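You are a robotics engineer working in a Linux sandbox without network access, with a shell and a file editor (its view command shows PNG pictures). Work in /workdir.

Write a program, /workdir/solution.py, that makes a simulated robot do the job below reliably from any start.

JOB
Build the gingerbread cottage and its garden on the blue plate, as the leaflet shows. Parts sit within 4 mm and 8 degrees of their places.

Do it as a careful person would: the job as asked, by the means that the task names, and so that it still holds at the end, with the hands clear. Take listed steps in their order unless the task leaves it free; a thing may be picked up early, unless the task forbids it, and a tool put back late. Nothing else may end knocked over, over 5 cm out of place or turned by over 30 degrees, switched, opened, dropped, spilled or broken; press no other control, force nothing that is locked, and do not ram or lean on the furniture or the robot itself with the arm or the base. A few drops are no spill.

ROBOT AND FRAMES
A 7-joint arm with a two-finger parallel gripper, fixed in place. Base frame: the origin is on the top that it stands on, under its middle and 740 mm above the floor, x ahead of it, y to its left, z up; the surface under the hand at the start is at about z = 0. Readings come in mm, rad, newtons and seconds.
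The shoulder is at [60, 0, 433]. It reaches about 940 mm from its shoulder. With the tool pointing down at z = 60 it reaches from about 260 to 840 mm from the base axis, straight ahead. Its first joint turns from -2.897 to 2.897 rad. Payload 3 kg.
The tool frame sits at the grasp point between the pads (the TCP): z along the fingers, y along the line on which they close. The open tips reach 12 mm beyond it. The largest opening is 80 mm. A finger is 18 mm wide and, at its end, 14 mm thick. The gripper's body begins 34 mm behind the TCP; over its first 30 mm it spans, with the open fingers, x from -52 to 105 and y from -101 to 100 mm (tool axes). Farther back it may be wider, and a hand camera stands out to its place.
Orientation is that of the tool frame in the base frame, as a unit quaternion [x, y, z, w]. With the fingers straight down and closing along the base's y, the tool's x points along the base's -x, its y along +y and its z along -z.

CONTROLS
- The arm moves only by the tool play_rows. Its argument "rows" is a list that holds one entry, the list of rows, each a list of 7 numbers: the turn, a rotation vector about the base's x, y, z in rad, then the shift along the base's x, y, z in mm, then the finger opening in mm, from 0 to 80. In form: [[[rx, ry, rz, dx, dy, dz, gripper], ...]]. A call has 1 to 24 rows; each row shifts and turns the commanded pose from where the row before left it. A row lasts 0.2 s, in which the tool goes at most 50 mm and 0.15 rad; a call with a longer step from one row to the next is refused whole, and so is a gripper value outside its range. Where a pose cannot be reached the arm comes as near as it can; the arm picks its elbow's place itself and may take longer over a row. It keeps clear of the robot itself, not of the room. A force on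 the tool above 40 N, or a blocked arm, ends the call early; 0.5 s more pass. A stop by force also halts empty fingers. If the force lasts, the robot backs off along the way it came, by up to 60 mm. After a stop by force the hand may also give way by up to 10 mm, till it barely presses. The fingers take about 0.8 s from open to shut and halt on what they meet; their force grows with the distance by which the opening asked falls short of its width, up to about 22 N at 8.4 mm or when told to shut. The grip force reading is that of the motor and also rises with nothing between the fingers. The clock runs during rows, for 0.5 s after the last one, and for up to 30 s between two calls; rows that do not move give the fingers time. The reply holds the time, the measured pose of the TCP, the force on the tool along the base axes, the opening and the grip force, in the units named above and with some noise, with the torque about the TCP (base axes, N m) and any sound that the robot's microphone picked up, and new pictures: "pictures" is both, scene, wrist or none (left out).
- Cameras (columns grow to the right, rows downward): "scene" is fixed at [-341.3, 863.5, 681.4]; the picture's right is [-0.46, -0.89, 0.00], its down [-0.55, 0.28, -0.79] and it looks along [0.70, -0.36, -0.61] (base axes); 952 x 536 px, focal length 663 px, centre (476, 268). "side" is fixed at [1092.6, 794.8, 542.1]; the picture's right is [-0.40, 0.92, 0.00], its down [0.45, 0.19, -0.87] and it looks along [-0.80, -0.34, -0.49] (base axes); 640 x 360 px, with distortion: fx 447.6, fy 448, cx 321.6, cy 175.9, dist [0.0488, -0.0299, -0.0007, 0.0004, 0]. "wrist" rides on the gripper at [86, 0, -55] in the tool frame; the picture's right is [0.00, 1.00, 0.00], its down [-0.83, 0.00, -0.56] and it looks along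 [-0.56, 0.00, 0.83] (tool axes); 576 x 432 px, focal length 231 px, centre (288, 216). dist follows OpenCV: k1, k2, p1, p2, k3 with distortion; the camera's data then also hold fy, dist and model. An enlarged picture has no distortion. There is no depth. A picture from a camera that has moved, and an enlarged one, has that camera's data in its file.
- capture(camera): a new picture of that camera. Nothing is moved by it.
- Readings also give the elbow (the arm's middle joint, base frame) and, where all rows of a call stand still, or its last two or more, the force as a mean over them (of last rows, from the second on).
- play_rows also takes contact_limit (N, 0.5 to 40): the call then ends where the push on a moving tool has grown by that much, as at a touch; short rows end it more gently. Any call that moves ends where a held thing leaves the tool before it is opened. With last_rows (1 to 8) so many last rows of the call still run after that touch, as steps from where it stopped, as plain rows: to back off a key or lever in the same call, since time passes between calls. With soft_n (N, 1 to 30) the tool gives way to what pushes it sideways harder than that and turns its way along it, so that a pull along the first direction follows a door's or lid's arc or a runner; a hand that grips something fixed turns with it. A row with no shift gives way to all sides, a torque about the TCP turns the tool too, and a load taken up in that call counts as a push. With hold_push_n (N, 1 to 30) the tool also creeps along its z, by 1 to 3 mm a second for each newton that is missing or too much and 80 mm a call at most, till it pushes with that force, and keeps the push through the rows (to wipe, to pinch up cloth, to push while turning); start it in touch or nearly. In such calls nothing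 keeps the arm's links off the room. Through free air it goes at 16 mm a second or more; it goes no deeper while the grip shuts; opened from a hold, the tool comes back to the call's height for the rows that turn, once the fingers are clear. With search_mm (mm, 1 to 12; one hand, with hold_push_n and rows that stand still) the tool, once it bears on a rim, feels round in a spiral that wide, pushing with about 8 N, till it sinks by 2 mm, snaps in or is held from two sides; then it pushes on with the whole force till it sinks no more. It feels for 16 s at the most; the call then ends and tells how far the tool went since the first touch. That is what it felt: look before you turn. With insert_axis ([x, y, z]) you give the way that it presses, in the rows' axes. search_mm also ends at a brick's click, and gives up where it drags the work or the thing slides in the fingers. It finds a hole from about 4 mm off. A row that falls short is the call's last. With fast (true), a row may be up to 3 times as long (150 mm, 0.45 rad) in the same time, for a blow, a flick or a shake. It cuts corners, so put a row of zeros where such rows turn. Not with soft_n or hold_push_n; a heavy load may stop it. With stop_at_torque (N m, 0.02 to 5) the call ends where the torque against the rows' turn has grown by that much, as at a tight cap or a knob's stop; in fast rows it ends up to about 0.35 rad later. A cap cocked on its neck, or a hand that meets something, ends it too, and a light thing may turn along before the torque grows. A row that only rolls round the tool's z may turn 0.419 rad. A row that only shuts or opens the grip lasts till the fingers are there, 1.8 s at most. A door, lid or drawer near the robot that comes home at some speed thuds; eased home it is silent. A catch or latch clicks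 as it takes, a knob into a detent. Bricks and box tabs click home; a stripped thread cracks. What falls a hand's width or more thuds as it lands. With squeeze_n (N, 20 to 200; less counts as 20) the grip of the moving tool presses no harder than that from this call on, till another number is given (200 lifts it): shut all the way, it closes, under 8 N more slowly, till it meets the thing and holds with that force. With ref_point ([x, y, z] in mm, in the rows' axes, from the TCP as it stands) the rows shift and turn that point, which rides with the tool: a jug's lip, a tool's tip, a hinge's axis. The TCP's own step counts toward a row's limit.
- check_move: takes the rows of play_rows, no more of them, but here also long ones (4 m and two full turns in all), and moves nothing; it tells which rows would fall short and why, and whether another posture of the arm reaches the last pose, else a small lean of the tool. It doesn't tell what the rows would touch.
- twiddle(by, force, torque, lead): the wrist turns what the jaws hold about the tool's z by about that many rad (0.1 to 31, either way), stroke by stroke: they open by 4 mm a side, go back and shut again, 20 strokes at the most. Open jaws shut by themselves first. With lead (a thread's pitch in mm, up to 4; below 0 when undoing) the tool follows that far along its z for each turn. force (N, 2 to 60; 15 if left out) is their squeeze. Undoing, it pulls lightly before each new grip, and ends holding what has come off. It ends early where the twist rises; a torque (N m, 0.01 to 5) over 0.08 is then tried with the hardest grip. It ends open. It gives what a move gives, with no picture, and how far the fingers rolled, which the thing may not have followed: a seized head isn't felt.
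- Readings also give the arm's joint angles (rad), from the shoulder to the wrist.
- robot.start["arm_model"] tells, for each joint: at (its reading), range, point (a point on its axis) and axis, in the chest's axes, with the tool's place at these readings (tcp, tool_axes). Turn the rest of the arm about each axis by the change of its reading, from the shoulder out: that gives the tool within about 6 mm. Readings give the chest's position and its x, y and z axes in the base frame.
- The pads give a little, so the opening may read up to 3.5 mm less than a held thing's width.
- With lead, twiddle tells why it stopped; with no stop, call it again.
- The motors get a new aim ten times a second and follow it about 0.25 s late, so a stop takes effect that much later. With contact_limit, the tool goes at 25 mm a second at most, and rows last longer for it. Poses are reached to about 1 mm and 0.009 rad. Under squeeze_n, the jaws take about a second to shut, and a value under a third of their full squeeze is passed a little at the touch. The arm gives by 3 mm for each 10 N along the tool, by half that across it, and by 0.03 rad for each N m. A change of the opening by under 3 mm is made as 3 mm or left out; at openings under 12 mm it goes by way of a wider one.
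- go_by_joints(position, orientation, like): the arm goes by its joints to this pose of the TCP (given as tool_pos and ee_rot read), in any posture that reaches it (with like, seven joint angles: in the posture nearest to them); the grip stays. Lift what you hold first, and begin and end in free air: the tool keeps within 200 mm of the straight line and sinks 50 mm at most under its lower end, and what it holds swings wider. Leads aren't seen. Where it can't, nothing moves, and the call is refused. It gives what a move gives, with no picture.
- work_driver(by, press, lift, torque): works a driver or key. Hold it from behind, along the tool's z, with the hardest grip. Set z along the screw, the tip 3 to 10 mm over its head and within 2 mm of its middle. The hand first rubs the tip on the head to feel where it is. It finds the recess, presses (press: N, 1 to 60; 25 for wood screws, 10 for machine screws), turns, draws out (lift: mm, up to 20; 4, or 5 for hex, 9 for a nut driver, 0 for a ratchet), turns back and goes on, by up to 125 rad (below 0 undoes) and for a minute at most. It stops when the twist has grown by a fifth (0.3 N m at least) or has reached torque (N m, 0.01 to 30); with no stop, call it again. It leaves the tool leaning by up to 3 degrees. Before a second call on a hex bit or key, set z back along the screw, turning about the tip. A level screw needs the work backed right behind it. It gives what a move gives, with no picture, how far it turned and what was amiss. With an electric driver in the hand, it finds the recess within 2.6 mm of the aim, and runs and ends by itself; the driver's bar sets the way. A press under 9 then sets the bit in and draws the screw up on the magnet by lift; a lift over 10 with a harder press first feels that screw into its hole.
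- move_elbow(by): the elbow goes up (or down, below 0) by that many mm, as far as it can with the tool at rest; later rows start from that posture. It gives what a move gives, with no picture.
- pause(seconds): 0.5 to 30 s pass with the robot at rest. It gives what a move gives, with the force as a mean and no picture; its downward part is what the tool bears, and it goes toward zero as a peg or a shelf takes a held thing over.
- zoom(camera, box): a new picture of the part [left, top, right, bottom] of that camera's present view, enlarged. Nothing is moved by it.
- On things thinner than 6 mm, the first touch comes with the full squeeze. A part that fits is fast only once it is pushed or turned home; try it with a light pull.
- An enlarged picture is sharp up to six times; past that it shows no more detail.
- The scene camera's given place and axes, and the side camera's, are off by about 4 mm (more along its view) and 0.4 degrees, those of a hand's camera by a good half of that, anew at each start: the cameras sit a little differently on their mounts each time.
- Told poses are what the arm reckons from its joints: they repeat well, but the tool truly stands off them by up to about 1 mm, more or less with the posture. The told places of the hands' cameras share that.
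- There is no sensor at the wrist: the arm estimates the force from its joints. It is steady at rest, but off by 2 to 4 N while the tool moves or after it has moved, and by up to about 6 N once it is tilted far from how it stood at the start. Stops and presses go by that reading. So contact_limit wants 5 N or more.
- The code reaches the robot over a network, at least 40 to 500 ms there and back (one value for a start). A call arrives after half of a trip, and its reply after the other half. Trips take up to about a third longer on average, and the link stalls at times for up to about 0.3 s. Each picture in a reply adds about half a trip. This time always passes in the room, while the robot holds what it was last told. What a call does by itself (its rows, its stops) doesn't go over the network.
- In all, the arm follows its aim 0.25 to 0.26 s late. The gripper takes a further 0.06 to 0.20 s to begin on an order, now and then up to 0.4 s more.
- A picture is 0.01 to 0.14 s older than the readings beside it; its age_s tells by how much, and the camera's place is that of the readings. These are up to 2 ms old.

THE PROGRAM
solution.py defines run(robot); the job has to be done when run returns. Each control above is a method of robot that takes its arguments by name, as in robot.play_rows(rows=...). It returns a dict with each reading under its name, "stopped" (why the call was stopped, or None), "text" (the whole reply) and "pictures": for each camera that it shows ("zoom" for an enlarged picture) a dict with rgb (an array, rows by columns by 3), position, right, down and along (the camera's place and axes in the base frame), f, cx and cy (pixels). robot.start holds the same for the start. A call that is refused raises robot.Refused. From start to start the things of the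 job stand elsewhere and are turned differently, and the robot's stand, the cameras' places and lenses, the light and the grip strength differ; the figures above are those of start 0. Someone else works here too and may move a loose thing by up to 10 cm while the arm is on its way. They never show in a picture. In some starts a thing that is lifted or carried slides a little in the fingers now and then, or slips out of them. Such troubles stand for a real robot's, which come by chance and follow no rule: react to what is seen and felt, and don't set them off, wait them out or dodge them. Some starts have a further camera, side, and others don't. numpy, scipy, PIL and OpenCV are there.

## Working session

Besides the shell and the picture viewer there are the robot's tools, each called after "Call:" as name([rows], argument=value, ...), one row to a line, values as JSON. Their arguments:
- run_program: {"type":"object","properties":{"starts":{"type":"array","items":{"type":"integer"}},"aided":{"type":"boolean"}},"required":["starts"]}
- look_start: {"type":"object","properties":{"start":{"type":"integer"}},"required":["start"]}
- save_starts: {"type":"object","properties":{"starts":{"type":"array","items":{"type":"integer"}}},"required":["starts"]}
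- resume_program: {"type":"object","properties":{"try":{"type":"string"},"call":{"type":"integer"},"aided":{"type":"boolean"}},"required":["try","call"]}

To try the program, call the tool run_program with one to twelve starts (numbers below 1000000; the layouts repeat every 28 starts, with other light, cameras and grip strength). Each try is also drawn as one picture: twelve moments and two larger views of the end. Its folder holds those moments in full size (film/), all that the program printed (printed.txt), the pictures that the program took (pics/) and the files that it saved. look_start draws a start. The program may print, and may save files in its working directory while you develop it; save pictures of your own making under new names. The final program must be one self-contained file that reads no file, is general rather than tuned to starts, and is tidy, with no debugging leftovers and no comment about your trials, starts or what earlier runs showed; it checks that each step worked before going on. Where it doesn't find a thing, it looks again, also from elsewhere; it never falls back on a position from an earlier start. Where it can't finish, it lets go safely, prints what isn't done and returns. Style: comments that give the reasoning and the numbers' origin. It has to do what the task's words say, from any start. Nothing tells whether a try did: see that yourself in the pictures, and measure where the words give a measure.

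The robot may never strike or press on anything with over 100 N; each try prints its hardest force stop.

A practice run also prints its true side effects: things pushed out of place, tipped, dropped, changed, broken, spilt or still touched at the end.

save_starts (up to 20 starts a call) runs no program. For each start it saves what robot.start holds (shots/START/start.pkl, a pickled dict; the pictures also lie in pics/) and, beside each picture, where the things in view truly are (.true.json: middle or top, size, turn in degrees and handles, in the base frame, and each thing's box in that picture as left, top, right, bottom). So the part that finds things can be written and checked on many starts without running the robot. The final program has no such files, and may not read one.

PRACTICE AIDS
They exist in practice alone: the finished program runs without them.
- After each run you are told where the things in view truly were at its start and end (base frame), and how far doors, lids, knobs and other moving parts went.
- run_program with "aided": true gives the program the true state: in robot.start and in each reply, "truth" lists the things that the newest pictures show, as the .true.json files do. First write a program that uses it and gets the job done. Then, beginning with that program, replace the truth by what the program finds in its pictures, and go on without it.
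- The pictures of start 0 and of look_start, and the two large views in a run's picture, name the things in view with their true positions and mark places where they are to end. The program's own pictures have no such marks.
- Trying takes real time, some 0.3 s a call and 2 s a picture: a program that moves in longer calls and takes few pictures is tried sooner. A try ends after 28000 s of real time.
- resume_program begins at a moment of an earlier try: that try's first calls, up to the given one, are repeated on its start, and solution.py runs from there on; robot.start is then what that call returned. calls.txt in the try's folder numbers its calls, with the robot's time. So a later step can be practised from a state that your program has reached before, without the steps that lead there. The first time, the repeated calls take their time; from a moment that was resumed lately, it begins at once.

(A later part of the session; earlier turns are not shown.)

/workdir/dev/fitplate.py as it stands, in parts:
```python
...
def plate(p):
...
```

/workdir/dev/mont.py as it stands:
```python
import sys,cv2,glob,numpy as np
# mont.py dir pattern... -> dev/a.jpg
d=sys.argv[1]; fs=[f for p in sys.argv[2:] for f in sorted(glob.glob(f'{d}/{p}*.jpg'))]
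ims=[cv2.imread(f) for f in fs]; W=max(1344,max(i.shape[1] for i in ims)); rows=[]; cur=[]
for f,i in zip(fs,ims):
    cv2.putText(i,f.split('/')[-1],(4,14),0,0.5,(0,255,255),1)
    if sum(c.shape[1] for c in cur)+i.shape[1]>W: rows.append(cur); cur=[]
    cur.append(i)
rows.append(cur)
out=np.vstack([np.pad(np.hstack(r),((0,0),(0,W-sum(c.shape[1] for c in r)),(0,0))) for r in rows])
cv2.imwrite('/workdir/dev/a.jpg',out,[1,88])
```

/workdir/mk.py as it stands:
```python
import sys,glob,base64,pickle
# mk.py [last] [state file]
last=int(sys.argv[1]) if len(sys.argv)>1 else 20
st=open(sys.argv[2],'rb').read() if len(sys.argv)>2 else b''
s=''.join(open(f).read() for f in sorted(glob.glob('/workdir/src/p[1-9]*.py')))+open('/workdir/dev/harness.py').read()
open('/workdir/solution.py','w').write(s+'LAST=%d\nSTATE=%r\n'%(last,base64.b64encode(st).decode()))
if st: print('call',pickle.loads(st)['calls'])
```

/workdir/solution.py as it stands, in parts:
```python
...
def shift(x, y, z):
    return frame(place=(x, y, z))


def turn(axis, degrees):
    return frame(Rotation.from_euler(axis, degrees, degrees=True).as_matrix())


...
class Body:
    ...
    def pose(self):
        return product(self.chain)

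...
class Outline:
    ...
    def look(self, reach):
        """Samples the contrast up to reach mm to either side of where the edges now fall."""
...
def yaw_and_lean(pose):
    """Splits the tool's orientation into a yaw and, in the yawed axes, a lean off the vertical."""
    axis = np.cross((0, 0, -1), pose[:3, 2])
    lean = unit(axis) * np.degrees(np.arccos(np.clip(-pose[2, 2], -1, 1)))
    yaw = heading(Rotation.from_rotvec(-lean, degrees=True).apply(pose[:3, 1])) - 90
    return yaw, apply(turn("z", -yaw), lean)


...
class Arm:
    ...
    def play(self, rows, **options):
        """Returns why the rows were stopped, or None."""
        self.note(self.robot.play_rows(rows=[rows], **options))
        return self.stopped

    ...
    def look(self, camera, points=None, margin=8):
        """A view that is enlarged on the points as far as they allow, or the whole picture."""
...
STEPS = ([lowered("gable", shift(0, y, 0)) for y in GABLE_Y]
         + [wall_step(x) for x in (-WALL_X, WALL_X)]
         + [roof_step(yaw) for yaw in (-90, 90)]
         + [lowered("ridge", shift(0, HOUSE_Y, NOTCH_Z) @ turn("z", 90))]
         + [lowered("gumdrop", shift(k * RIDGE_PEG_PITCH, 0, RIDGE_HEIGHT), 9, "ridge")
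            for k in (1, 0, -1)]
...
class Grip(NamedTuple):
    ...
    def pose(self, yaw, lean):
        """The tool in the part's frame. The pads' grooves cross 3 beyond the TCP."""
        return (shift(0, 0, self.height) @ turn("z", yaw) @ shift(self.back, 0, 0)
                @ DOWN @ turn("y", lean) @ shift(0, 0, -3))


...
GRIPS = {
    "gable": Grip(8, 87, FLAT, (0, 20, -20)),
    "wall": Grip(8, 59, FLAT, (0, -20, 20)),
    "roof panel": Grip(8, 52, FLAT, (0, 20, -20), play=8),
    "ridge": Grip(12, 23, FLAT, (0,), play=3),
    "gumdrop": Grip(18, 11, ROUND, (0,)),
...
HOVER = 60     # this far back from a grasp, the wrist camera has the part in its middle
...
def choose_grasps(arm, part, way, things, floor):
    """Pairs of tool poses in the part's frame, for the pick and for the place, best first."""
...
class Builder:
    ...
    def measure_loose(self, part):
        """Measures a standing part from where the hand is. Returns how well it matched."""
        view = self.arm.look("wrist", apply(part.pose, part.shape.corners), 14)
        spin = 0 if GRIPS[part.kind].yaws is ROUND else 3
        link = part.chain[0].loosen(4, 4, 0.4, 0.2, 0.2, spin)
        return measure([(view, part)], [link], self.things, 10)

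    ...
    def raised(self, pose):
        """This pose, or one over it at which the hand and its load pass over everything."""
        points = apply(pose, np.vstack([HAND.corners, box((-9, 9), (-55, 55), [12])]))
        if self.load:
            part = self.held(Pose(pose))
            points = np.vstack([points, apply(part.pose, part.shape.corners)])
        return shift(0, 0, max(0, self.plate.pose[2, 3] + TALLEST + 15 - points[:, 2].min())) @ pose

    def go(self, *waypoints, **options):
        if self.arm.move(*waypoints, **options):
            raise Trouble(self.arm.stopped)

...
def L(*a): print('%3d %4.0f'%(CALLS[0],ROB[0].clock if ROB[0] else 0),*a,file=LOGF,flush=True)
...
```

Call:
resume_program(try="runs/011_start0", call=123, aided=true)

```text
start 0: the program ran to its end; ended at 267 s after 68 calls; force stops 0; side effects: none; picture: runs/013_start0/film.png
truly, at the start (base frame, mm): cottage plate middle [317.0, 453.0, 28.0], turned -180.0 degrees; gingerbread gable middle [552.0, 409.0, 67.0], turned -180.0 degrees; gingerbread gable middle [552.0, 359.0, 67.0], turned -180.0 degrees; gingerbread wall middle [552.0, 509.0, 46.0], turned -180.0 degrees; gingerbread wall middle [552.0, 459.0, 46.0], turned -180.0 degrees; gingerbread roof panel middle [82.0, 408.0, 42.0], turned -180.0 degrees; gingerbread roof panel middle [82.0, 358.0, 42.0], turned -180.0 degrees; wafer ridge middle [317.0, 613.0, 23.0], turned -90.0 degrees; orange gumdrop middle [147.0, 588.0, 17.0], turned -180.0 degrees; orange gumdrop middle [92.0, 588.0, 17.0], turned -180.0 degrees; orange gumdrop middle [37.0, 588.0, 17.0], turned -180.0 degrees; biscuit door middle [82.0, 508.0, 39.0], turned -180.0 degrees; biscuit tree middle [116.0, 458.0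, 53.0], turned -180.0 degrees; biscuit tree middle [48.0, 458.0, 53.0], turned -180.0 degrees; fudge chimney middle [-43.0, 368.0, 71.0], turned -180.0 degrees; peppermint post middle [657.0, 589.0, 28.0], turned -180.0 degrees
truly, at the end (base frame, mm): cottage plate middle [317.0, 453.0, 28.0], turned -180.0 degrees; gingerbread gable middle [317.0, 482.0, 70.0], turned -180.0 degrees; gingerbread gable middle [317.0, 394.0, 70.0], turned -180.0 degrees; gingerbread wall middle [273.0, 436.0, 49.0], turned -91.0 degrees; gingerbread wall middle [361.0, 437.0, 49.0], turned -91.0 degrees; gingerbread roof panel middle [276.0, 437.0, 103.0], turned 90.0 degrees; gingerbread roof panel middle [358.0, 439.0, 103.0], turned 90.0 degrees; wafer ridge middle [398.0, 608.0, 23.0], turned -90.0 degrees; orange gumdrop middle [147.0, 588.0, 17.0], turned -180.0 degrees; orange gumdrop middle [92.0, 588.0, 17.0], turned -180.0 degrees; orange gumdrop middle [37.0, 588.0, 17.0], turned -180.0 degrees; biscuit door middle [82.0, 508.0, 39.0], turned -180.0 degrees; biscuit tree middle [116.0, 458.0, 53.0], turned -180.0 degrees; biscuit tree middle [48.0, 458.0, 53.0], turned -180.0 degrees; fudge chimney middle [-43.0, 368.0, 71.0], turned -180.0 degrees; peppermint post middle [657.0, 589.0, 28.0], turned -180.0 degrees
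```

```bash
cd /workdir; cat $(ls -d runs/* | tail -1)/log.txt | grep -v "G 1[67] " | cut -c1-160
```

```text
123  171 STEP 6 ridge real 0
125  176  loose ridge 0.95 [-0.06 -0.08 -0.19  0.01  0.05  0.06] ± [0.18 0.08 0.27 0.19 0.17 0.08]
127  179 G 12.5 {} w 12.1 F 0.1
129  182 G 12 {} w 12.1 F 0.1
131  184 G 11.5 {} w 10.9 F 0.0
133  187 G 11 {} w 10.9 F 0.1
135  190 G 11 {} w 10.9 F 0.0
137  193 G 10.5 {} w 10.1 F 0.0
139  196 G 10 {} w 10.1 F 0.0
141  198 G 26 {} w 26.1 F 0.0
143  202  move {'speed': 5, 'contact_limit': 10} err [-0.63  0.1   0.31] [-0.21  0.4   0.29] w 26.1
145  204 G 13 {} w 12.9 F 0.1
146  206 G 13 {} w 12.9 F 0.1
148  208 G 12.5 {} w 12.1 F 0.1
149  210 G 12.5 {} w 12.1 F 0.1
151  212 G 12 {} w 12.1 F 0.1
152  214 G 12 {} w 12.1 F 0.0
154  216 G 11.75 {} w 12.1 F 0.0
155  218 G 11.75 {} w 12.1 F 0.0
157  220 G 11.5 {} w 10.9 F 0.1
158  222 G 11.5 {} w 10.9 F 0.1
160  225 G 11.25 {} w 10.9 F 0.1
161  226 G 11.25 {} w 10.9 F 0.1
163  229 G 11 {} w 10.9 F 0.0
164  230 G 11 {} w 10.9 F 0.0
166  233 G 10.75 {} w 10.9 F 0.1
167  234 G 10.75 {} w 10.9 F 0.0
169  237 G 10.5 {} w 10.1 F 0.1
170  238 G 10.5 {} w 10.1 F 0.1
172  241 G 10 {} w 10.1 F 0.1
173  242 G 10 {} w 10.1 F 0.1
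175  245 G 9.5 {} w 10.1 F 0.1
176  246 G 9.5 {} w 10.1 F 0.1
178  249 G 9 {} w 8.2 F 0.1
179  250 G 9 {} w 8.2 F 0.0
181  253 G 8 {} w 8.2 F 0.0
182  254 G 8 {} w 8.2 F 0.0
184  258 G 7 {} w 6.2 F 0.1
185  259 G 7 {} w 6.2 F 0.0
187  262 G 6 {} w 6.2 F 0.1
188  263 G 6 {} w 6.2 F 0.0
190  266 G 5 {} w 5.1 F 0.0
191  267 G 5 {} w 5.1 F 0.0
```

```bash
cd /workdir; cat > dev/exp_ridge.py <<'E'

def exp(b):
    arm=b.arm; part=[p for p in b.loose if p.kind=='ridge'][0]; step=STEPS[6]
    grasp,_=choose_grasps(arm,part,[b.plate.pose@p for p in step.way],[t for t in b.things if t is not part],b.floor)[0]
    def G(o,n=3,**k):
        arm.opening=o; arm.play([[0]*6+[o]]*n,**k); r=ROB[0].last; L('G',o,k,'w',r['width'],'F',r['grasp_force']); return 'crash' in r['text']
    def where():
        arm.look('wrist'); t=[t for t in ROB[0].truth if 'ridge' in t['name']][0]; L(t['centre'],t['yaw'],t['tilt']); return t
    for dx,dz,o,k in TESTS:
        for i in range(3):
            arm.opening=32; hover=part.pose@shift(dx,0,dz)@grasp@shift(0,0,-HOVER)
            b.go(b.raised(hover),hover) if i or arm.pose[2,3]>150 else b.go(hover)
            t=where(); part.chain[0].value=shift(*t['centre'][:2],b.floor)@turn('z',t['yaw']-90); b.measure_loose(part)
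            g=part.pose@shift(dx,0,dz)@grasp
            b.go(g@shift(0,0,-30),speed=15); b.go(g,speed=5,contact_limit=10)
            if norm(np.array(where()['centre'][:2])-t['centre'][:2])<3: break
        L('TEST',dx,dz)
        if G(o,**k): return
        b.go(shift(0,0,10)@arm.pose,speed=5); where(); L('w',arm.width,ROB[0].last['grasp_force'])
        b.go(shift(0,0,-10)@arm.pose,speed=3); G(32)
Builder.do=lambda b,s:exp(b)
LAST=7
TESTS=[(0,0,12,{}),(0,0,11,{}),(0,0,0,dict(squeeze_n=20)),(0,0,10,dict(squeeze_n=200)),(54,-8,0,{}),(0,-9,0,{})]
E
python3 mk.py 7 runs/011_start0/state06.pkl; cat dev/exp_ridge.py >> solution.py
```

```text
call 123
```

Call:
resume_program(try="runs/011_start0", call=123, aided=true)

```text
start 0: the program ran to its end; ended at 211 s after 35 calls; force stops 0; side effects: ginger ridge broken; bit~0/0 is still touched; picture: runs/014_start0/film.png
truly, at the start (base frame, mm): cottage plate middle [317.0, 453.0, 28.0], turned -180.0 degrees; gingerbread gable middle [552.0, 409.0, 67.0], turned -180.0 degrees; gingerbread gable middle [552.0, 359.0, 67.0], turned -180.0 degrees; gingerbread wall middle [552.0, 509.0, 46.0], turned -180.0 degrees; gingerbread wall middle [552.0, 459.0, 46.0], turned -180.0 degrees; gingerbread roof panel middle [82.0, 408.0, 42.0], turned -180.0 degrees; gingerbread roof panel middle [82.0, 358.0, 42.0], turned -180.0 degrees; wafer ridge middle [317.0, 613.0, 23.0], turned -90.0 degrees; orange gumdrop middle [147.0, 588.0, 17.0], turned -180.0 degrees; orange gumdrop middle [92.0, 588.0, 17.0], turned -180.0 degrees; orange gumdrop middle [37.0, 588.0, 17.0], turned -180.0 degrees; biscuit door middle [82.0, 508.0, 39.0], turned -180.0 degrees; biscuit tree middle [116.0,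 458.0, 53.0], turned -180.0 degrees; biscuit tree middle [48.0, 458.0, 53.0], turned -180.0 degrees; fudge chimney middle [-43.0, 368.0, 71.0], turned -180.0 degrees; peppermint post middle [657.0, 589.0, 28.0], turned -180.0 degrees
truly, at the end (base frame, mm): cottage plate middle [317.0, 453.0, 28.0], turned -180.0 degrees; gingerbread gable middle [317.0, 482.0, 70.0], turned -180.0 degrees; gingerbread gable middle [317.0, 394.0, 70.0], turned -180.0 degrees; gingerbread wall middle [273.0, 436.0, 49.0], turned -91.0 degrees; gingerbread wall middle [361.0, 437.0, 49.0], turned -91.0 degrees; gingerbread roof panel middle [276.0, 437.0, 103.0], turned 90.0 degrees; gingerbread roof panel middle [358.0, 439.0, 103.0], turned 90.0 degrees; wafer ridge middle [-11354.0, 10545.0, -60725.0], turned -88.0 degrees; orange gumdrop middle [147.0, 588.0, 17.0], turned -180.0 degrees; orange gumdrop middle [92.0, 588.0, 17.0], turned -180.0 degrees; orange gumdrop middle [37.0, 588.0, 17.0], turned -180.0 degrees; biscuit door middle [82.0, 508.0, 39.0], turned -180.0 degrees; biscuit tree middle [116.0, 458.0, 53.0], turned -180.0 degrees; biscuit tree middle [48.0, 458.0, 53.0], turned -180.0 degrees; fudge chimney middle [-43.0, 368.0, 71.0], turned -180.0 degrees; peppermint post middle [657.0, 589.0, 28.0], turned -180.0 degrees
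```

```bash
cd /workdir; cat $(ls -d runs/* | tail -1)/log.txt | grep -v "G 32 \| move\| loose" | cut -c1-160
```

```text
123  171 STEP 6 ridge real 0
125  176 [317.0, 613.0, 23.0] -90.0 0
129  180 [317.0, 613.0, 23.0] -90.0 0
129  180 TEST 0 0
130  182 G 12 {} w 12.1 F 0.1
132  183 [317.0, 613.0, 23.0] -90.0 0
132  183 w 12.1 0.0
136  187 [317.0, 613.0, 23.0] -90.0 0
140  191 [398.0, 606.0, 23.0] -89.0 0
142  194 [398.0, 606.0, 23.0] -89.0 0
146  198 [398.0, 606.0, 23.0] -89.0 0
146  198 TEST 0 0
147  200 G 11 {} w 12.1 F 1.8
149  201 [398.0, 606.0, 32.0] -89.0 0
149  201 w 12.1 1.4
153  206 [398.0, 606.0, 23.0] -88.0 0
157  209 [398.0, 606.0, 23.0] -88.0 0
157  209 TEST 0 0
158  211 TEXT ['heard: crash']
158  211 G 0 {'squeeze_n': 20} w 3.5 F 22.2
```

```bash
cd /workdir; python3 - <<'E'
s=open('dev/exp_ridge.py').read()
s=s.replace('''        if G(o,**k): return
''','''        for o in (10,9.5,9,8.5,8,7.5,7,6,5,4,3):
            if G(o,2): return
            G(20,2)
''').replace("TESTS=[(0,0,12,{}),","TESTS=[(0,0,12,{})]#")
s=s.replace("    for dx,dz,o,k in TESTS:","    for dx,dz,o,k in TESTS*2:").replace("        for o in (10,","        if ROB[0].clock<195:\n            b.go(g@shift(0,0,-60)); ROB[0].pause(seconds=5); b.go(g@shift(0,0,-20)); ROB[0].pause(seconds=5); continue\n        for o in (10,")
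open('dev/exp_ridge.py','w').write(s)
E
python3 mk.py 7 runs/011_start0/state06.pkl; cat dev/exp_ridge.py >> solution.py
```

```text
call 123
```

Call:
resume_program(try="runs/011_start0", call=123, aided=true)

```text
start 0: the program ran to its end; ended at 205 s after 21 calls; force stops 0; side effects: ginger ridge broken; picture: runs/015_start0/film.png
truly, at the start (base frame, mm): cottage plate middle [317.0, 453.0, 28.0], turned -180.0 degrees; gingerbread gable middle [552.0, 409.0, 67.0], turned -180.0 degrees; gingerbread gable middle [552.0, 359.0, 67.0], turned -180.0 degrees; gingerbread wall middle [552.0, 509.0, 46.0], turned -180.0 degrees; gingerbread wall middle [552.0, 459.0, 46.0], turned -180.0 degrees; gingerbread roof panel middle [82.0, 408.0, 42.0], turned -180.0 degrees; gingerbread roof panel middle [82.0, 358.0, 42.0], turned -180.0 degrees; wafer ridge middle [317.0, 613.0, 23.0], turned -90.0 degrees; orange gumdrop middle [147.0, 588.0, 17.0], turned -180.0 degrees; orange gumdrop middle [92.0, 588.0, 17.0], turned -180.0 degrees; orange gumdrop middle [37.0, 588.0, 17.0], turned -180.0 degrees; biscuit door middle [82.0, 508.0, 39.0], turned -180.0 degrees; biscuit tree middle [116.0, 458.0, 53.0], turned -180.0 degrees; biscuit tree middle [48.0, 458.0, 53.0], turned -180.0 degrees; fudge chimney middle [-43.0, 368.0, 71.0], turned -180.0 degrees; peppermint post middle [657.0, 589.0, 28.0], turned -180.0 degrees
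truly, at the end (base frame, mm): cottage plate middle [317.0, 453.0, 28.0], turned -180.0 degrees; gingerbread gable middle [317.0, 482.0, 70.0], turned -180.0 degrees; gingerbread gable middle [317.0, 394.0, 70.0], turned -180.0 degrees; gingerbread wall middle [273.0, 436.0, 49.0], turned -91.0 degrees; gingerbread wall middle [361.0, 437.0, 49.0], turned -91.0 degrees; gingerbread roof panel middle [276.0, 437.0, 103.0], turned 90.0 degrees; gingerbread roof panel middle [358.0, 439.0, 103.0], turned 90.0 degrees; wafer ridge middle [-11354.0, 10546.0, -60725.0], turned -91.0 degrees; orange gumdrop middle [147.0, 588.0, 17.0], turned -180.0 degrees; orange gumdrop middle [92.0, 588.0, 17.0], turned -180.0 degrees; orange gumdrop middle [37.0, 588.0, 17.0], turned -180.0 degrees; biscuit door middle [82.0, 508.0, 39.0], turned -180.0 degrees; biscuit tree middle [116.0, 458.0, 53.0], turned -180.0 degrees; biscuit tree middle [48.0, 458.0, 53.0], turned -180.0 degrees; fudge chimney middle [-43.0, 368.0, 71.0], turned -180.0 degrees; peppermint post middle [657.0, 589.0, 28.0], turned -180.0 degrees
```

```bash
cd /workdir; cat $(ls -d runs/* | tail -1)/log.txt | grep -v "G 32 \|G 20\| move\| loose" | cut -c1-160
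```

```text
123  171 STEP 6 ridge real 0
125  176 [317.0, 613.0, 23.0] -90.0 0
129  180 [317.0, 613.0, 23.0] -90.0 0
129  180 TEST 0 0
135  194 [398.0, 608.0, 23.0] -90.0 0
139  199 [398.0, 608.0, 23.0] -90.0 0
139  199 TEST 0 0
140  200 G 10 {} w 11.7 F 4.4
142  203 G 9.5 {} w 11.7 F 4.8
144  205 STOP play_rows stopped in row 2: the held thing left the tool [0.0, 0.5, 0.2]
144  205 TEXT ['heard: crash']
144  205 G 9 {} w 9.0 F 0.1
```

```bash
cd /workdir; python3 - <<'E'
s=open('dev/exp_ridge.py').read()
s=s.replace("    for dx,dz,o,k in TESTS*2:","""    def W(o,n=1):
        arm.opening=o; arm.play([[0]*6+[o]]*n); return arm.width
    b.go(b.raised(arm.pose))
    for a in(14,14.5,15,16,17,18,20,22,26):
        L('from',a,[(W(a),W(11)) for i in range(3)],[(W(a),W(10.5))],[(W(a),W(11.5))])
    for dx,dz,o,k in TESTS*2:""").replace("TESTS=[(0,0,12,{})]","TESTS=[(54,0,12,{})]").replace("for o in (10,9.5,9,8.5,8,7.5,7,6,5,4,3):","for o in (17,16,15,14,13,12,10,0):").replace("G(20,2)","G(24,2)").replace("if ROB[0].clock<195:","if abs(part.pose[0,3]-317)<5 and not once:\n            once=True\n           ").replace("    def G(","    once=False\n    def G(")
open('dev/exp_ridge.py','w').write(s)
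E
python3 mk.py 7 runs/011_start0/state06.pkl; cat dev/exp_ridge.py >> solution.py; python3 -c "import ast;ast.parse(open('solution.py').read())"
```

```text
call 123
```

Call:
resume_program(try="runs/011_start0", call=123, aided=true)

```text
start 0: the program ran to its end; ended at 293 s after 110 calls; force stops 1, the hardest at 40 N; side effects: ginger ridge broken; bit~0/7 is still touched; picture: runs/016_start0/film.png
truly, at the start (base frame, mm): cottage plate middle [317.0, 453.0, 28.0], turned -180.0 degrees; gingerbread gable middle [552.0, 409.0, 67.0], turned -180.0 degrees; gingerbread gable middle [552.0, 359.0, 67.0], turned -180.0 degrees; gingerbread wall middle [552.0, 509.0, 46.0], turned -180.0 degrees; gingerbread wall middle [552.0, 459.0, 46.0], turned -180.0 degrees; gingerbread roof panel middle [82.0, 408.0, 42.0], turned -180.0 degrees; gingerbread roof panel middle [82.0, 358.0, 42.0], turned -180.0 degrees; wafer ridge middle [317.0, 613.0, 23.0], turned -90.0 degrees; orange gumdrop middle [147.0, 588.0, 17.0], turned -180.0 degrees; orange gumdrop middle [92.0, 588.0, 17.0], turned -180.0 degrees; orange gumdrop middle [37.0, 588.0, 17.0], turned -180.0 degrees; biscuit door middle [82.0, 508.0, 39.0], turned -180.0 degrees; biscuit tree middle [116.0, 458.0, 53.0], turned -180.0 degrees; biscuit tree middle [48.0, 458.0, 53.0], turned -180.0 degrees; fudge chimney middle [-43.0, 368.0, 71.0], turned -180.0 degrees; peppermint post middle [657.0, 589.0, 28.0], turned -180.0 degrees
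truly, at the end (base frame, mm): cottage plate middle [317.0, 453.0, 28.0], turned -180.0 degrees; gingerbread gable middle [317.0, 482.0, 70.0], turned -180.0 degrees; gingerbread gable middle [317.0, 394.0, 70.0], turned -180.0 degrees; gingerbread wall middle [273.0, 436.0, 49.0], turned -91.0 degrees; gingerbread wall middle [361.0, 437.0, 49.0], turned -91.0 degrees; gingerbread roof panel middle [276.0, 437.0, 103.0], turned 90.0 degrees; gingerbread roof panel middle [358.0, 439.0, 103.0], turned 90.0 degrees; wafer ridge middle [-11354.0, 10546.0, -60725.0], turned -90.0 degrees; orange gumdrop middle [147.0, 588.0, 17.0], turned -180.0 degrees; orange gumdrop middle [92.0, 588.0, 17.0], turned -180.0 degrees; orange gumdrop middle [37.0, 588.0, 17.0], turned -180.0 degrees; biscuit door middle [82.0, 508.0, 39.0], turned -180.0 degrees; biscuit tree middle [116.0, 458.0, 53.0], turned -180.0 degrees; biscuit tree middle [48.0, 458.0, 53.0], turned -180.0 degrees; fudge chimney middle [-43.0, 368.0, 71.0], turned -180.0 degrees; peppermint post middle [657.0, 589.0, 28.0], turned -180.0 degrees
```

```bash
cd /workdir; cat $(ls -d runs/* | tail -1)/log.txt | grep -v "G 32 \|G 24\| move\| loose" | cut -c1-160
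```

```text
123  171 STEP 6 ridge real 0
134  185 from 14 [(14.0, 10.9), (14.0, 10.9), (14.0, 10.9)] [(14.0, 10.1)] [(14.0, 10.9)]
144  197 from 14.5 [(14.0, 10.9), (14.0, 10.9), (14.0, 10.9)] [(14.0, 10.1)] [(14.0, 10.9)]
154  208 from 15 [(14.8, 10.9), (14.8, 10.9), (14.8, 10.9)] [(14.8, 10.1)] [(14.8, 10.9)]
164  218 from 16 [(16.0, 10.9), (16.0, 10.9), (16.0, 10.9)] [(16.0, 10.1)] [(16.0, 10.9)]
174  228 from 17 [(17.2, 10.9), (17.2, 10.9), (17.2, 10.9)] [(17.2, 10.1)] [(17.2, 10.9)]
184  238 from 18 [(17.9, 10.9), (17.9, 10.9), (17.9, 10.9)] [(17.9, 10.1)] [(17.9, 10.9)]
194  248 from 20 [(19.9, 10.9), (19.9, 10.9), (19.9, 10.9)] [(19.9, 10.1)] [(19.9, 10.9)]
204  259 from 22 [(21.8, 10.9), (21.8, 10.9), (21.8, 10.9)] [(21.8, 10.1)] [(21.8, 10.9)]
214  270 from 26 [(26.1, 10.9), (26.1, 10.9), (26.1, 10.9)] [(26.1, 10.1)] [(26.1, 10.9)]
216  274 [317.0, 613.0, 23.0] -90.0 0
220  278 [398.0, 608.0, 23.0] -90.0 0
222  280 [398.0, 608.0, 23.0] -90.0 0
226  285 [398.0, 608.0, 23.0] -90.0 0
226  285 TEST 54 0
227  286 G 17 {} w 17.9 F 2.2
229  289 G 16 {} w 17.9 F 4.1
231  291 G 15 {} w 17.9 F 6.4
233  293 STOP play_rows stopped in row 1: the force on the tool passed its limit at 40 N (the readings are from after the stop) [-0.1, -0.3, 0.1]
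233  293 TEXT ['heard: crash', 'stops so far: 1, the hardest at 40 N']
233  293 G 14 {} w 13.7 F 0.0
```

```bash
cd /workdir; cat > dev/exp_frag.py <<'E'

def exp(b):
    arm=b.arm
    def G(o,n=2,**k):
        arm.opening=o; arm.play([[0]*6+[o]]*n,**k); r=ROB[0].last; return 'crash' in r['text'],r['width'],r['grasp_force']
    for kind in('gumdrop','stem','chimney','door','tree','roof panel','wall','post','cap','ridge'):
        part=min([p for p in b.loose if p.kind==kind],key=lambda p:norm(p.pose[:2,3]-arm.shoulder[:2])); g=GRIPS[kind]
        c=choose_grasps(arm,part,[shift(0,0,100)@part.pose],[t for t in b.things if t is not part],b.floor)
        if not c: L(kind,'none'); continue
        grasp=c[0][0]; arm.opening=g.width+14; hover=part.pose@grasp@shift(0,0,-HOVER)
        try:
            b.go(b.raised(arm.pose),b.raised(hover),hover); b.measure_loose(part)
            b.go(part.pose@grasp@shift(0,0,-25),speed=15); b.measure_loose(part); b.go(part.pose@grasp,speed=5,contact_limit=10)
            if b.measure_loose(part)<0.4: L(kind,'gone'); b.go(hover); continue
            out=[]
            for d in(1,2,3,4,6,40):
                r=G(max(0,g.width-d)); out.append((d,)+r[1:]); G(g.width+8)
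                if r[0]: out.append('CRASH'); break
            L('K',kind,yaw_and_lean(grasp)[1],out)
            b.go(hover)
        except Trouble as e: L(kind,e)
Builder.do=lambda b,s:exp(b)
LAST=1
E
python3 mk.py 1; cat dev/exp_frag.py >> solution.py
```

```text
(no output)
```

Call:
run_program(starts=[3], aided=true)

```text
start 3: the program ran to its end; ended at 249 s after 156 calls; force stops 0; side effects: ginger ridge broken; ginger door broken; ginger tree1 broken; ginger chimney broken; ginger stalk broken; ginger hat broken; picture: runs/017_start3/film.png
truly, at the start (base frame, mm): cottage plate middle [349.0, 449.0, 28.0], turned 180.0 degrees; gingerbread gable middle [583.0, 403.0, 67.0], turned 180.0 degrees; gingerbread gable middle [583.0, 353.0, 67.0], turned 180.0 degrees; gingerbread wall middle [584.0, 503.0, 46.0], turned 180.0 degrees; gingerbread wall middle [584.0, 453.0, 46.0], turned 180.0 degrees; gingerbread roof panel middle [113.0, 405.0, 42.0], turned 180.0 degrees; gingerbread roof panel middle [113.0, 355.0, 42.0], turned 180.0 degrees; wafer ridge middle [349.0, 609.0, 23.0], turned -90.0 degrees; orange gumdrop middle [179.0, 585.0, 17.0], turned 180.0 degrees; orange gumdrop middle [124.0, 585.0, 17.0], turned 180.0 degrees; orange gumdrop middle [69.0, 585.0, 17.0], turned 180.0 degrees; biscuit door middle [114.0, 505.0, 39.0], turned 180.0 degrees; biscuit tree middle [148.0, 455.0, 53.0], turned 180.0 degrees; biscuit tree middle [80.0, 455.0, 53.0], turned 180.0 degrees; fudge chimney middle [-12.0, 366.0, 71.0], turned 180.0 degrees; peppermint post middle [689.0, 582.0, 28.0], turned 180.0 degrees
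truly, at the end (base frame, mm): cottage plate middle [349.0, 449.0, 28.0], turned 180.0 degrees; gingerbread gable middle [583.0, 403.0, 67.0], turned 180.0 degrees; gingerbread gable middle [583.0, 353.0, 67.0], turned 180.0 degrees; gingerbread wall middle [584.0, 503.0, 46.0], turned 180.0 degrees; gingerbread wall middle [584.0, 453.0, 46.0], turned 180.0 degrees; gingerbread roof panel middle [113.0, 405.0, 42.0], turned 180.0 degrees; gingerbread roof panel middle [113.0, 355.0, 42.0], turned 180.0 degrees; wafer ridge middle [-11354.0, 10546.0, -60725.0], turned -90.0 degrees; orange gumdrop middle [179.0, 585.0, 17.0], turned 180.0 degrees; orange gumdrop middle [124.0, 585.0, 17.0], turned 180.0 degrees; orange gumdrop middle [69.0, 585.0, 17.0], turned 176.0 degrees; biscuit door middle [-11356.0, 14546.0, -60714.0], turned 180.0 degrees; biscuit tree middle [148.0, 455.0, 53.0], turned 180.0 degrees; biscuit tree middle [-11356.0, 16546.0, -60700.0], turned 180.0 degrees; fudge chimney middle [-11.0, 365.0, 71.0], turned -179.0 degrees; peppermint post middle [689.0, 582.0, 28.0], turned 180.0 degrees
```

```bash
cd /workdir; cat $(ls -d runs/* | tail -1)/log.txt | grep -v " move" | cut -c1-170
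```

```text
 17   25 cal 0.8641271056661561 [ 0.42 -0.37  0.67  0.   -0.06 -0.24] [-1.04 -0.5   2.14 -0.04  0.05 -0.01]
 17   25 scene 0.815906753513884
 17   25 STEP 0 gable real 20
 19   31  loose gumdrop 1.00 [-0.12 -0.06  0.22  0.01  0.01 -0.  ] ± [0.25 0.21 0.37 0.2  0.2  0.  ]
 21   33  loose gumdrop 1.00 [-0.14  0.02  0.24 -0.    0.   -0.  ] ± [0.3  0.25 0.34 0.2  0.2  0.  ]
 23   36  loose gumdrop 1.00 [-0.51  0.36  0.08  0.   -0.    0.  ] ± [0.36 0.32 0.29 0.2  0.2  0.  ]
 26   41 STOP play_rows stopped in row 2: the held thing left the tool [0.3, -0.6, 2.2]
 35   55 K gumdrop [0. 0. 0.] [(1, 17.2, 1.5), (2, 15.4, 29.6), (3, 16.3, 7.9), (4, 16.1, 12.9), (6, 15.9, 18.1), (40, 15.4, 30.1)]
 38   62  loose stem 1.00 [ 0.12 -0.07  0.18 -0.   -0.    0.  ] ± [0.14 0.14 0.38 0.2  0.2  0.  ]
 40   64  loose stem 1.00 [-0.23  0.16  0.29  0.04  0.   -0.  ] ± [0.09 0.13 0.35 0.19 0.19 0.  ]
 42   66  loose stem 0.99 [-0.14  0.19  0.16  0.   -0.    0.  ] ± [0.09 0.16 0.31 0.19 0.19 0.  ]
 54   86 K stem [-0. 35.  0.] [(1, 19.3, 2.9), (2, 18.9, 6.6), (3, 17.9, 5.7), (4, 17.5, 8.9), (6, 15.6, 8.6), (40, 9.4, 29.8)]
 57   92  loose chimney 0.86 [ 0.49 -0.24 -0.17 -0.02 -0.06  0.7 ] ± [0.3  0.24 0.36 0.11 0.14 1.11]
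 59   94  loose chimney 0.80 [ 0.09 -0.08 -0.31 -0.03 -0.06  0.23] ± [0.34 0.27 0.32 0.12 0.15 1.32]
 61   97  loose chimney 0.85 [ 0.21  0.1  -0.69  0.13 -0.05 -1.15] ± [0.37 0.24 0.23 0.12 0.16 1.02]
 68  108 STOP play_rows stopped in row 2: the held thing left the tool [-0.2, -0.2, 2.3]
 73  116 K chimney [0. 0. 0.] [(1, 19.1, 0.1), (2, 18.2, 0.0), (3, 17.2, 0.0), (4, 14.5, 25.0), (6, 15.4, 5.5), (40, 12.9, 29.8)]
 76  122  loose door 0.94 [ 0.24  0.2  -0.28  0.12 -0.01  0.24] ± [0.15 0.14 0.37 0.17 0.19 0.8 ]
 78  125  loose door 0.96 [-0.07 -0.24 -0.05  0.01  0.   -0.24] ± [0.24 0.19 0.38 0.2  0.2  0.57]
 80  127  loose door 0.86 [-0.06 -0.24 -0.17 -0.01 -0.01 -0.2 ] ± [0.18 0.12 0.35 0.16 0.19 0.64]
 89  141 STOP play_rows stopped in row 1: the held thing left the tool [0.5, 0.2, 0.7]
 89  141 TEXT ['heard: crash']
 90  142 K door [ 0. 46.  0.] [(1, 29.9, 3.1), (2, 29.7, 8.9), (3, 29.4, 11.4), (4, 29.4, 18.0), (6, 19.8, 0.9), 'CRASH']
 93  149  loose tree 0.97 [-0.27 -0.29 -0.04 -0.   -0.02 -0.18] ± [0.39 0.31 0.38 0.19 0.19 0.84]
 95  151  loose tree 0.98 [-0.05  0.15 -0.05  0.   -0.02  0.1 ] ± [0.43 0.32 0.35 0.19 0.2  0.85]
 97  154  loose tree 1.00 [ 0.08 -0.11 -0.12 -0.01 -0.03  0.28] ± [0.5  0.32 0.3  0.19 0.2  0.93]
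 98  156 TEXT ['heard: crash']
 99  158 K tree [0. 0. 0.] [(1, 9.4, 19.3), 'CRASH']
102  162  loose roof panel 0.96 [ 0.47 -0.37 -0.11 -0.11  0.03 -0.04] ± [0.32 0.17 0.38 0.16 0.19 0.11]
104  164  loose roof panel 0.99 [ 0.11  0.24 -0.14  0.04  0.05  0.08] ± [0.35 0.16 0.34 0.15 0.19 0.1 ]
106  167  loose roof panel 0.97 [ 0.01 -0.08 -0.27  0.01  0.07 -0.06] ± [0.32 0.16 0.29 0.15 0.17 0.09]
107  169 STOP play_rows stopped in row 2: the held thing left the tool [1.0, 1.0, 1.4]
118  185 K roof panel [0. 0. 0.] [(1, 12.0, 0.1), (2, 6.7, 23.1), (3, 6.7, 23.9), (4, 6.4, 25.9), (6, 6.2, 25.5), (40, 6.0, 30.0)]
119  187 wall none
122  194  loose post 0.40 [ 2.44  0.38 -0.01  0.    0.01  0.  ] ± [0.23 0.71 0.4  0.2  0.19 0.  ]
124  196  loose post 0.42 [ 1.17  4.85 -0.09 -0.01  0.    0.  ] ± [0.28 0.87 0.39 0.2  0.19 0.  ]
125  198 STOP play_rows stopped in row 5: touch [0.0, 0.4, 3.6]
125  198 post stopped in row 5: the force on the tool changed by as much as was asked; the commanded pose now lies on the row's line, as far along as the tool got
127  204  loose cap 1.00 [-0.17  0.32  0.21 -0.    0.   -0.  ] ± [0.34 0.11 0.29 0.2  0.2  0.  ]
129  206  loose cap 1.00 [ 0.16 -0.06  0.14  0.    0.   -0.  ] ± [0.37 0.11 0.22 0.2  0.2  0.  ]
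131  208  loose cap 0.88 [-0.09  0.18 -0.    0.   -0.01  0.  ] ± [0.39 0.11 0.18 0.2  0.2  0.  ]
143  227 K cap [ -0. -15.   0.] [(1, 35.4, 1.2), (2, 34.5, 5.7), (3, 34.3, 7.5), (4, 33.8, 10.5), (6, 32.9, 17.1), (40, 27.8, 30.0)]
149  239  loose ridge 0.97 [ 0.2  -0.16 -0.05  0.    0.03 -0.04] ± [0.19 0.08 0.27 0.19 0.17 0.08]
151  241  loose ridge 0.96 [ 0.18  0.06 -0.25 -0.    0.04  0.06] ± [0.22 0.08 0.24 0.19 0.16 0.08]
153  244  loose ridge 0.94 [ 0.48 -0.12 -0.3  -0.   -0.   -0.05] ± [0.23 0.08 0.2  0.19 0.15 0.08]
154  246 TEXT ['heard: crash']
155  248 K ridge [0. 0. 0.] [(1, 10.8, 0.1), 'CRASH']
```

```bash
cd /workdir; python3 - <<'E'
import json
th={}
for c in('scene','wrist','side'):
    for x in json.load(open(f'shots/3/pics/000_{c}.true.json'))['things']: th[x['name']]=x['size']
print(th)
E
python3 dev/mont.py runs/017_start3 v061 v097 v122 v153
```

```text
{'cottage plate': [270.0, 226.0, 40.0], 'gingerbread gable': [144.0, 8.0, 108.0], 'gingerbread wall': [77.0, 8.0, 66.0], 'gingerbread roof panel': [120.0, 8.0, 58.0], 'wafer ridge': [18.0, 116.0, 29.0], 'orange gumdrop': [18.0, 17.0, 18.0], 'biscuit door': [30.0, 8.0, 51.0], 'biscuit tree': [48.0, 8.0, 80.0], 'fudge chimney': [24.0, 24.0, 126.0], 'peppermint post': [12.0, 12.0, 40.0]}
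```

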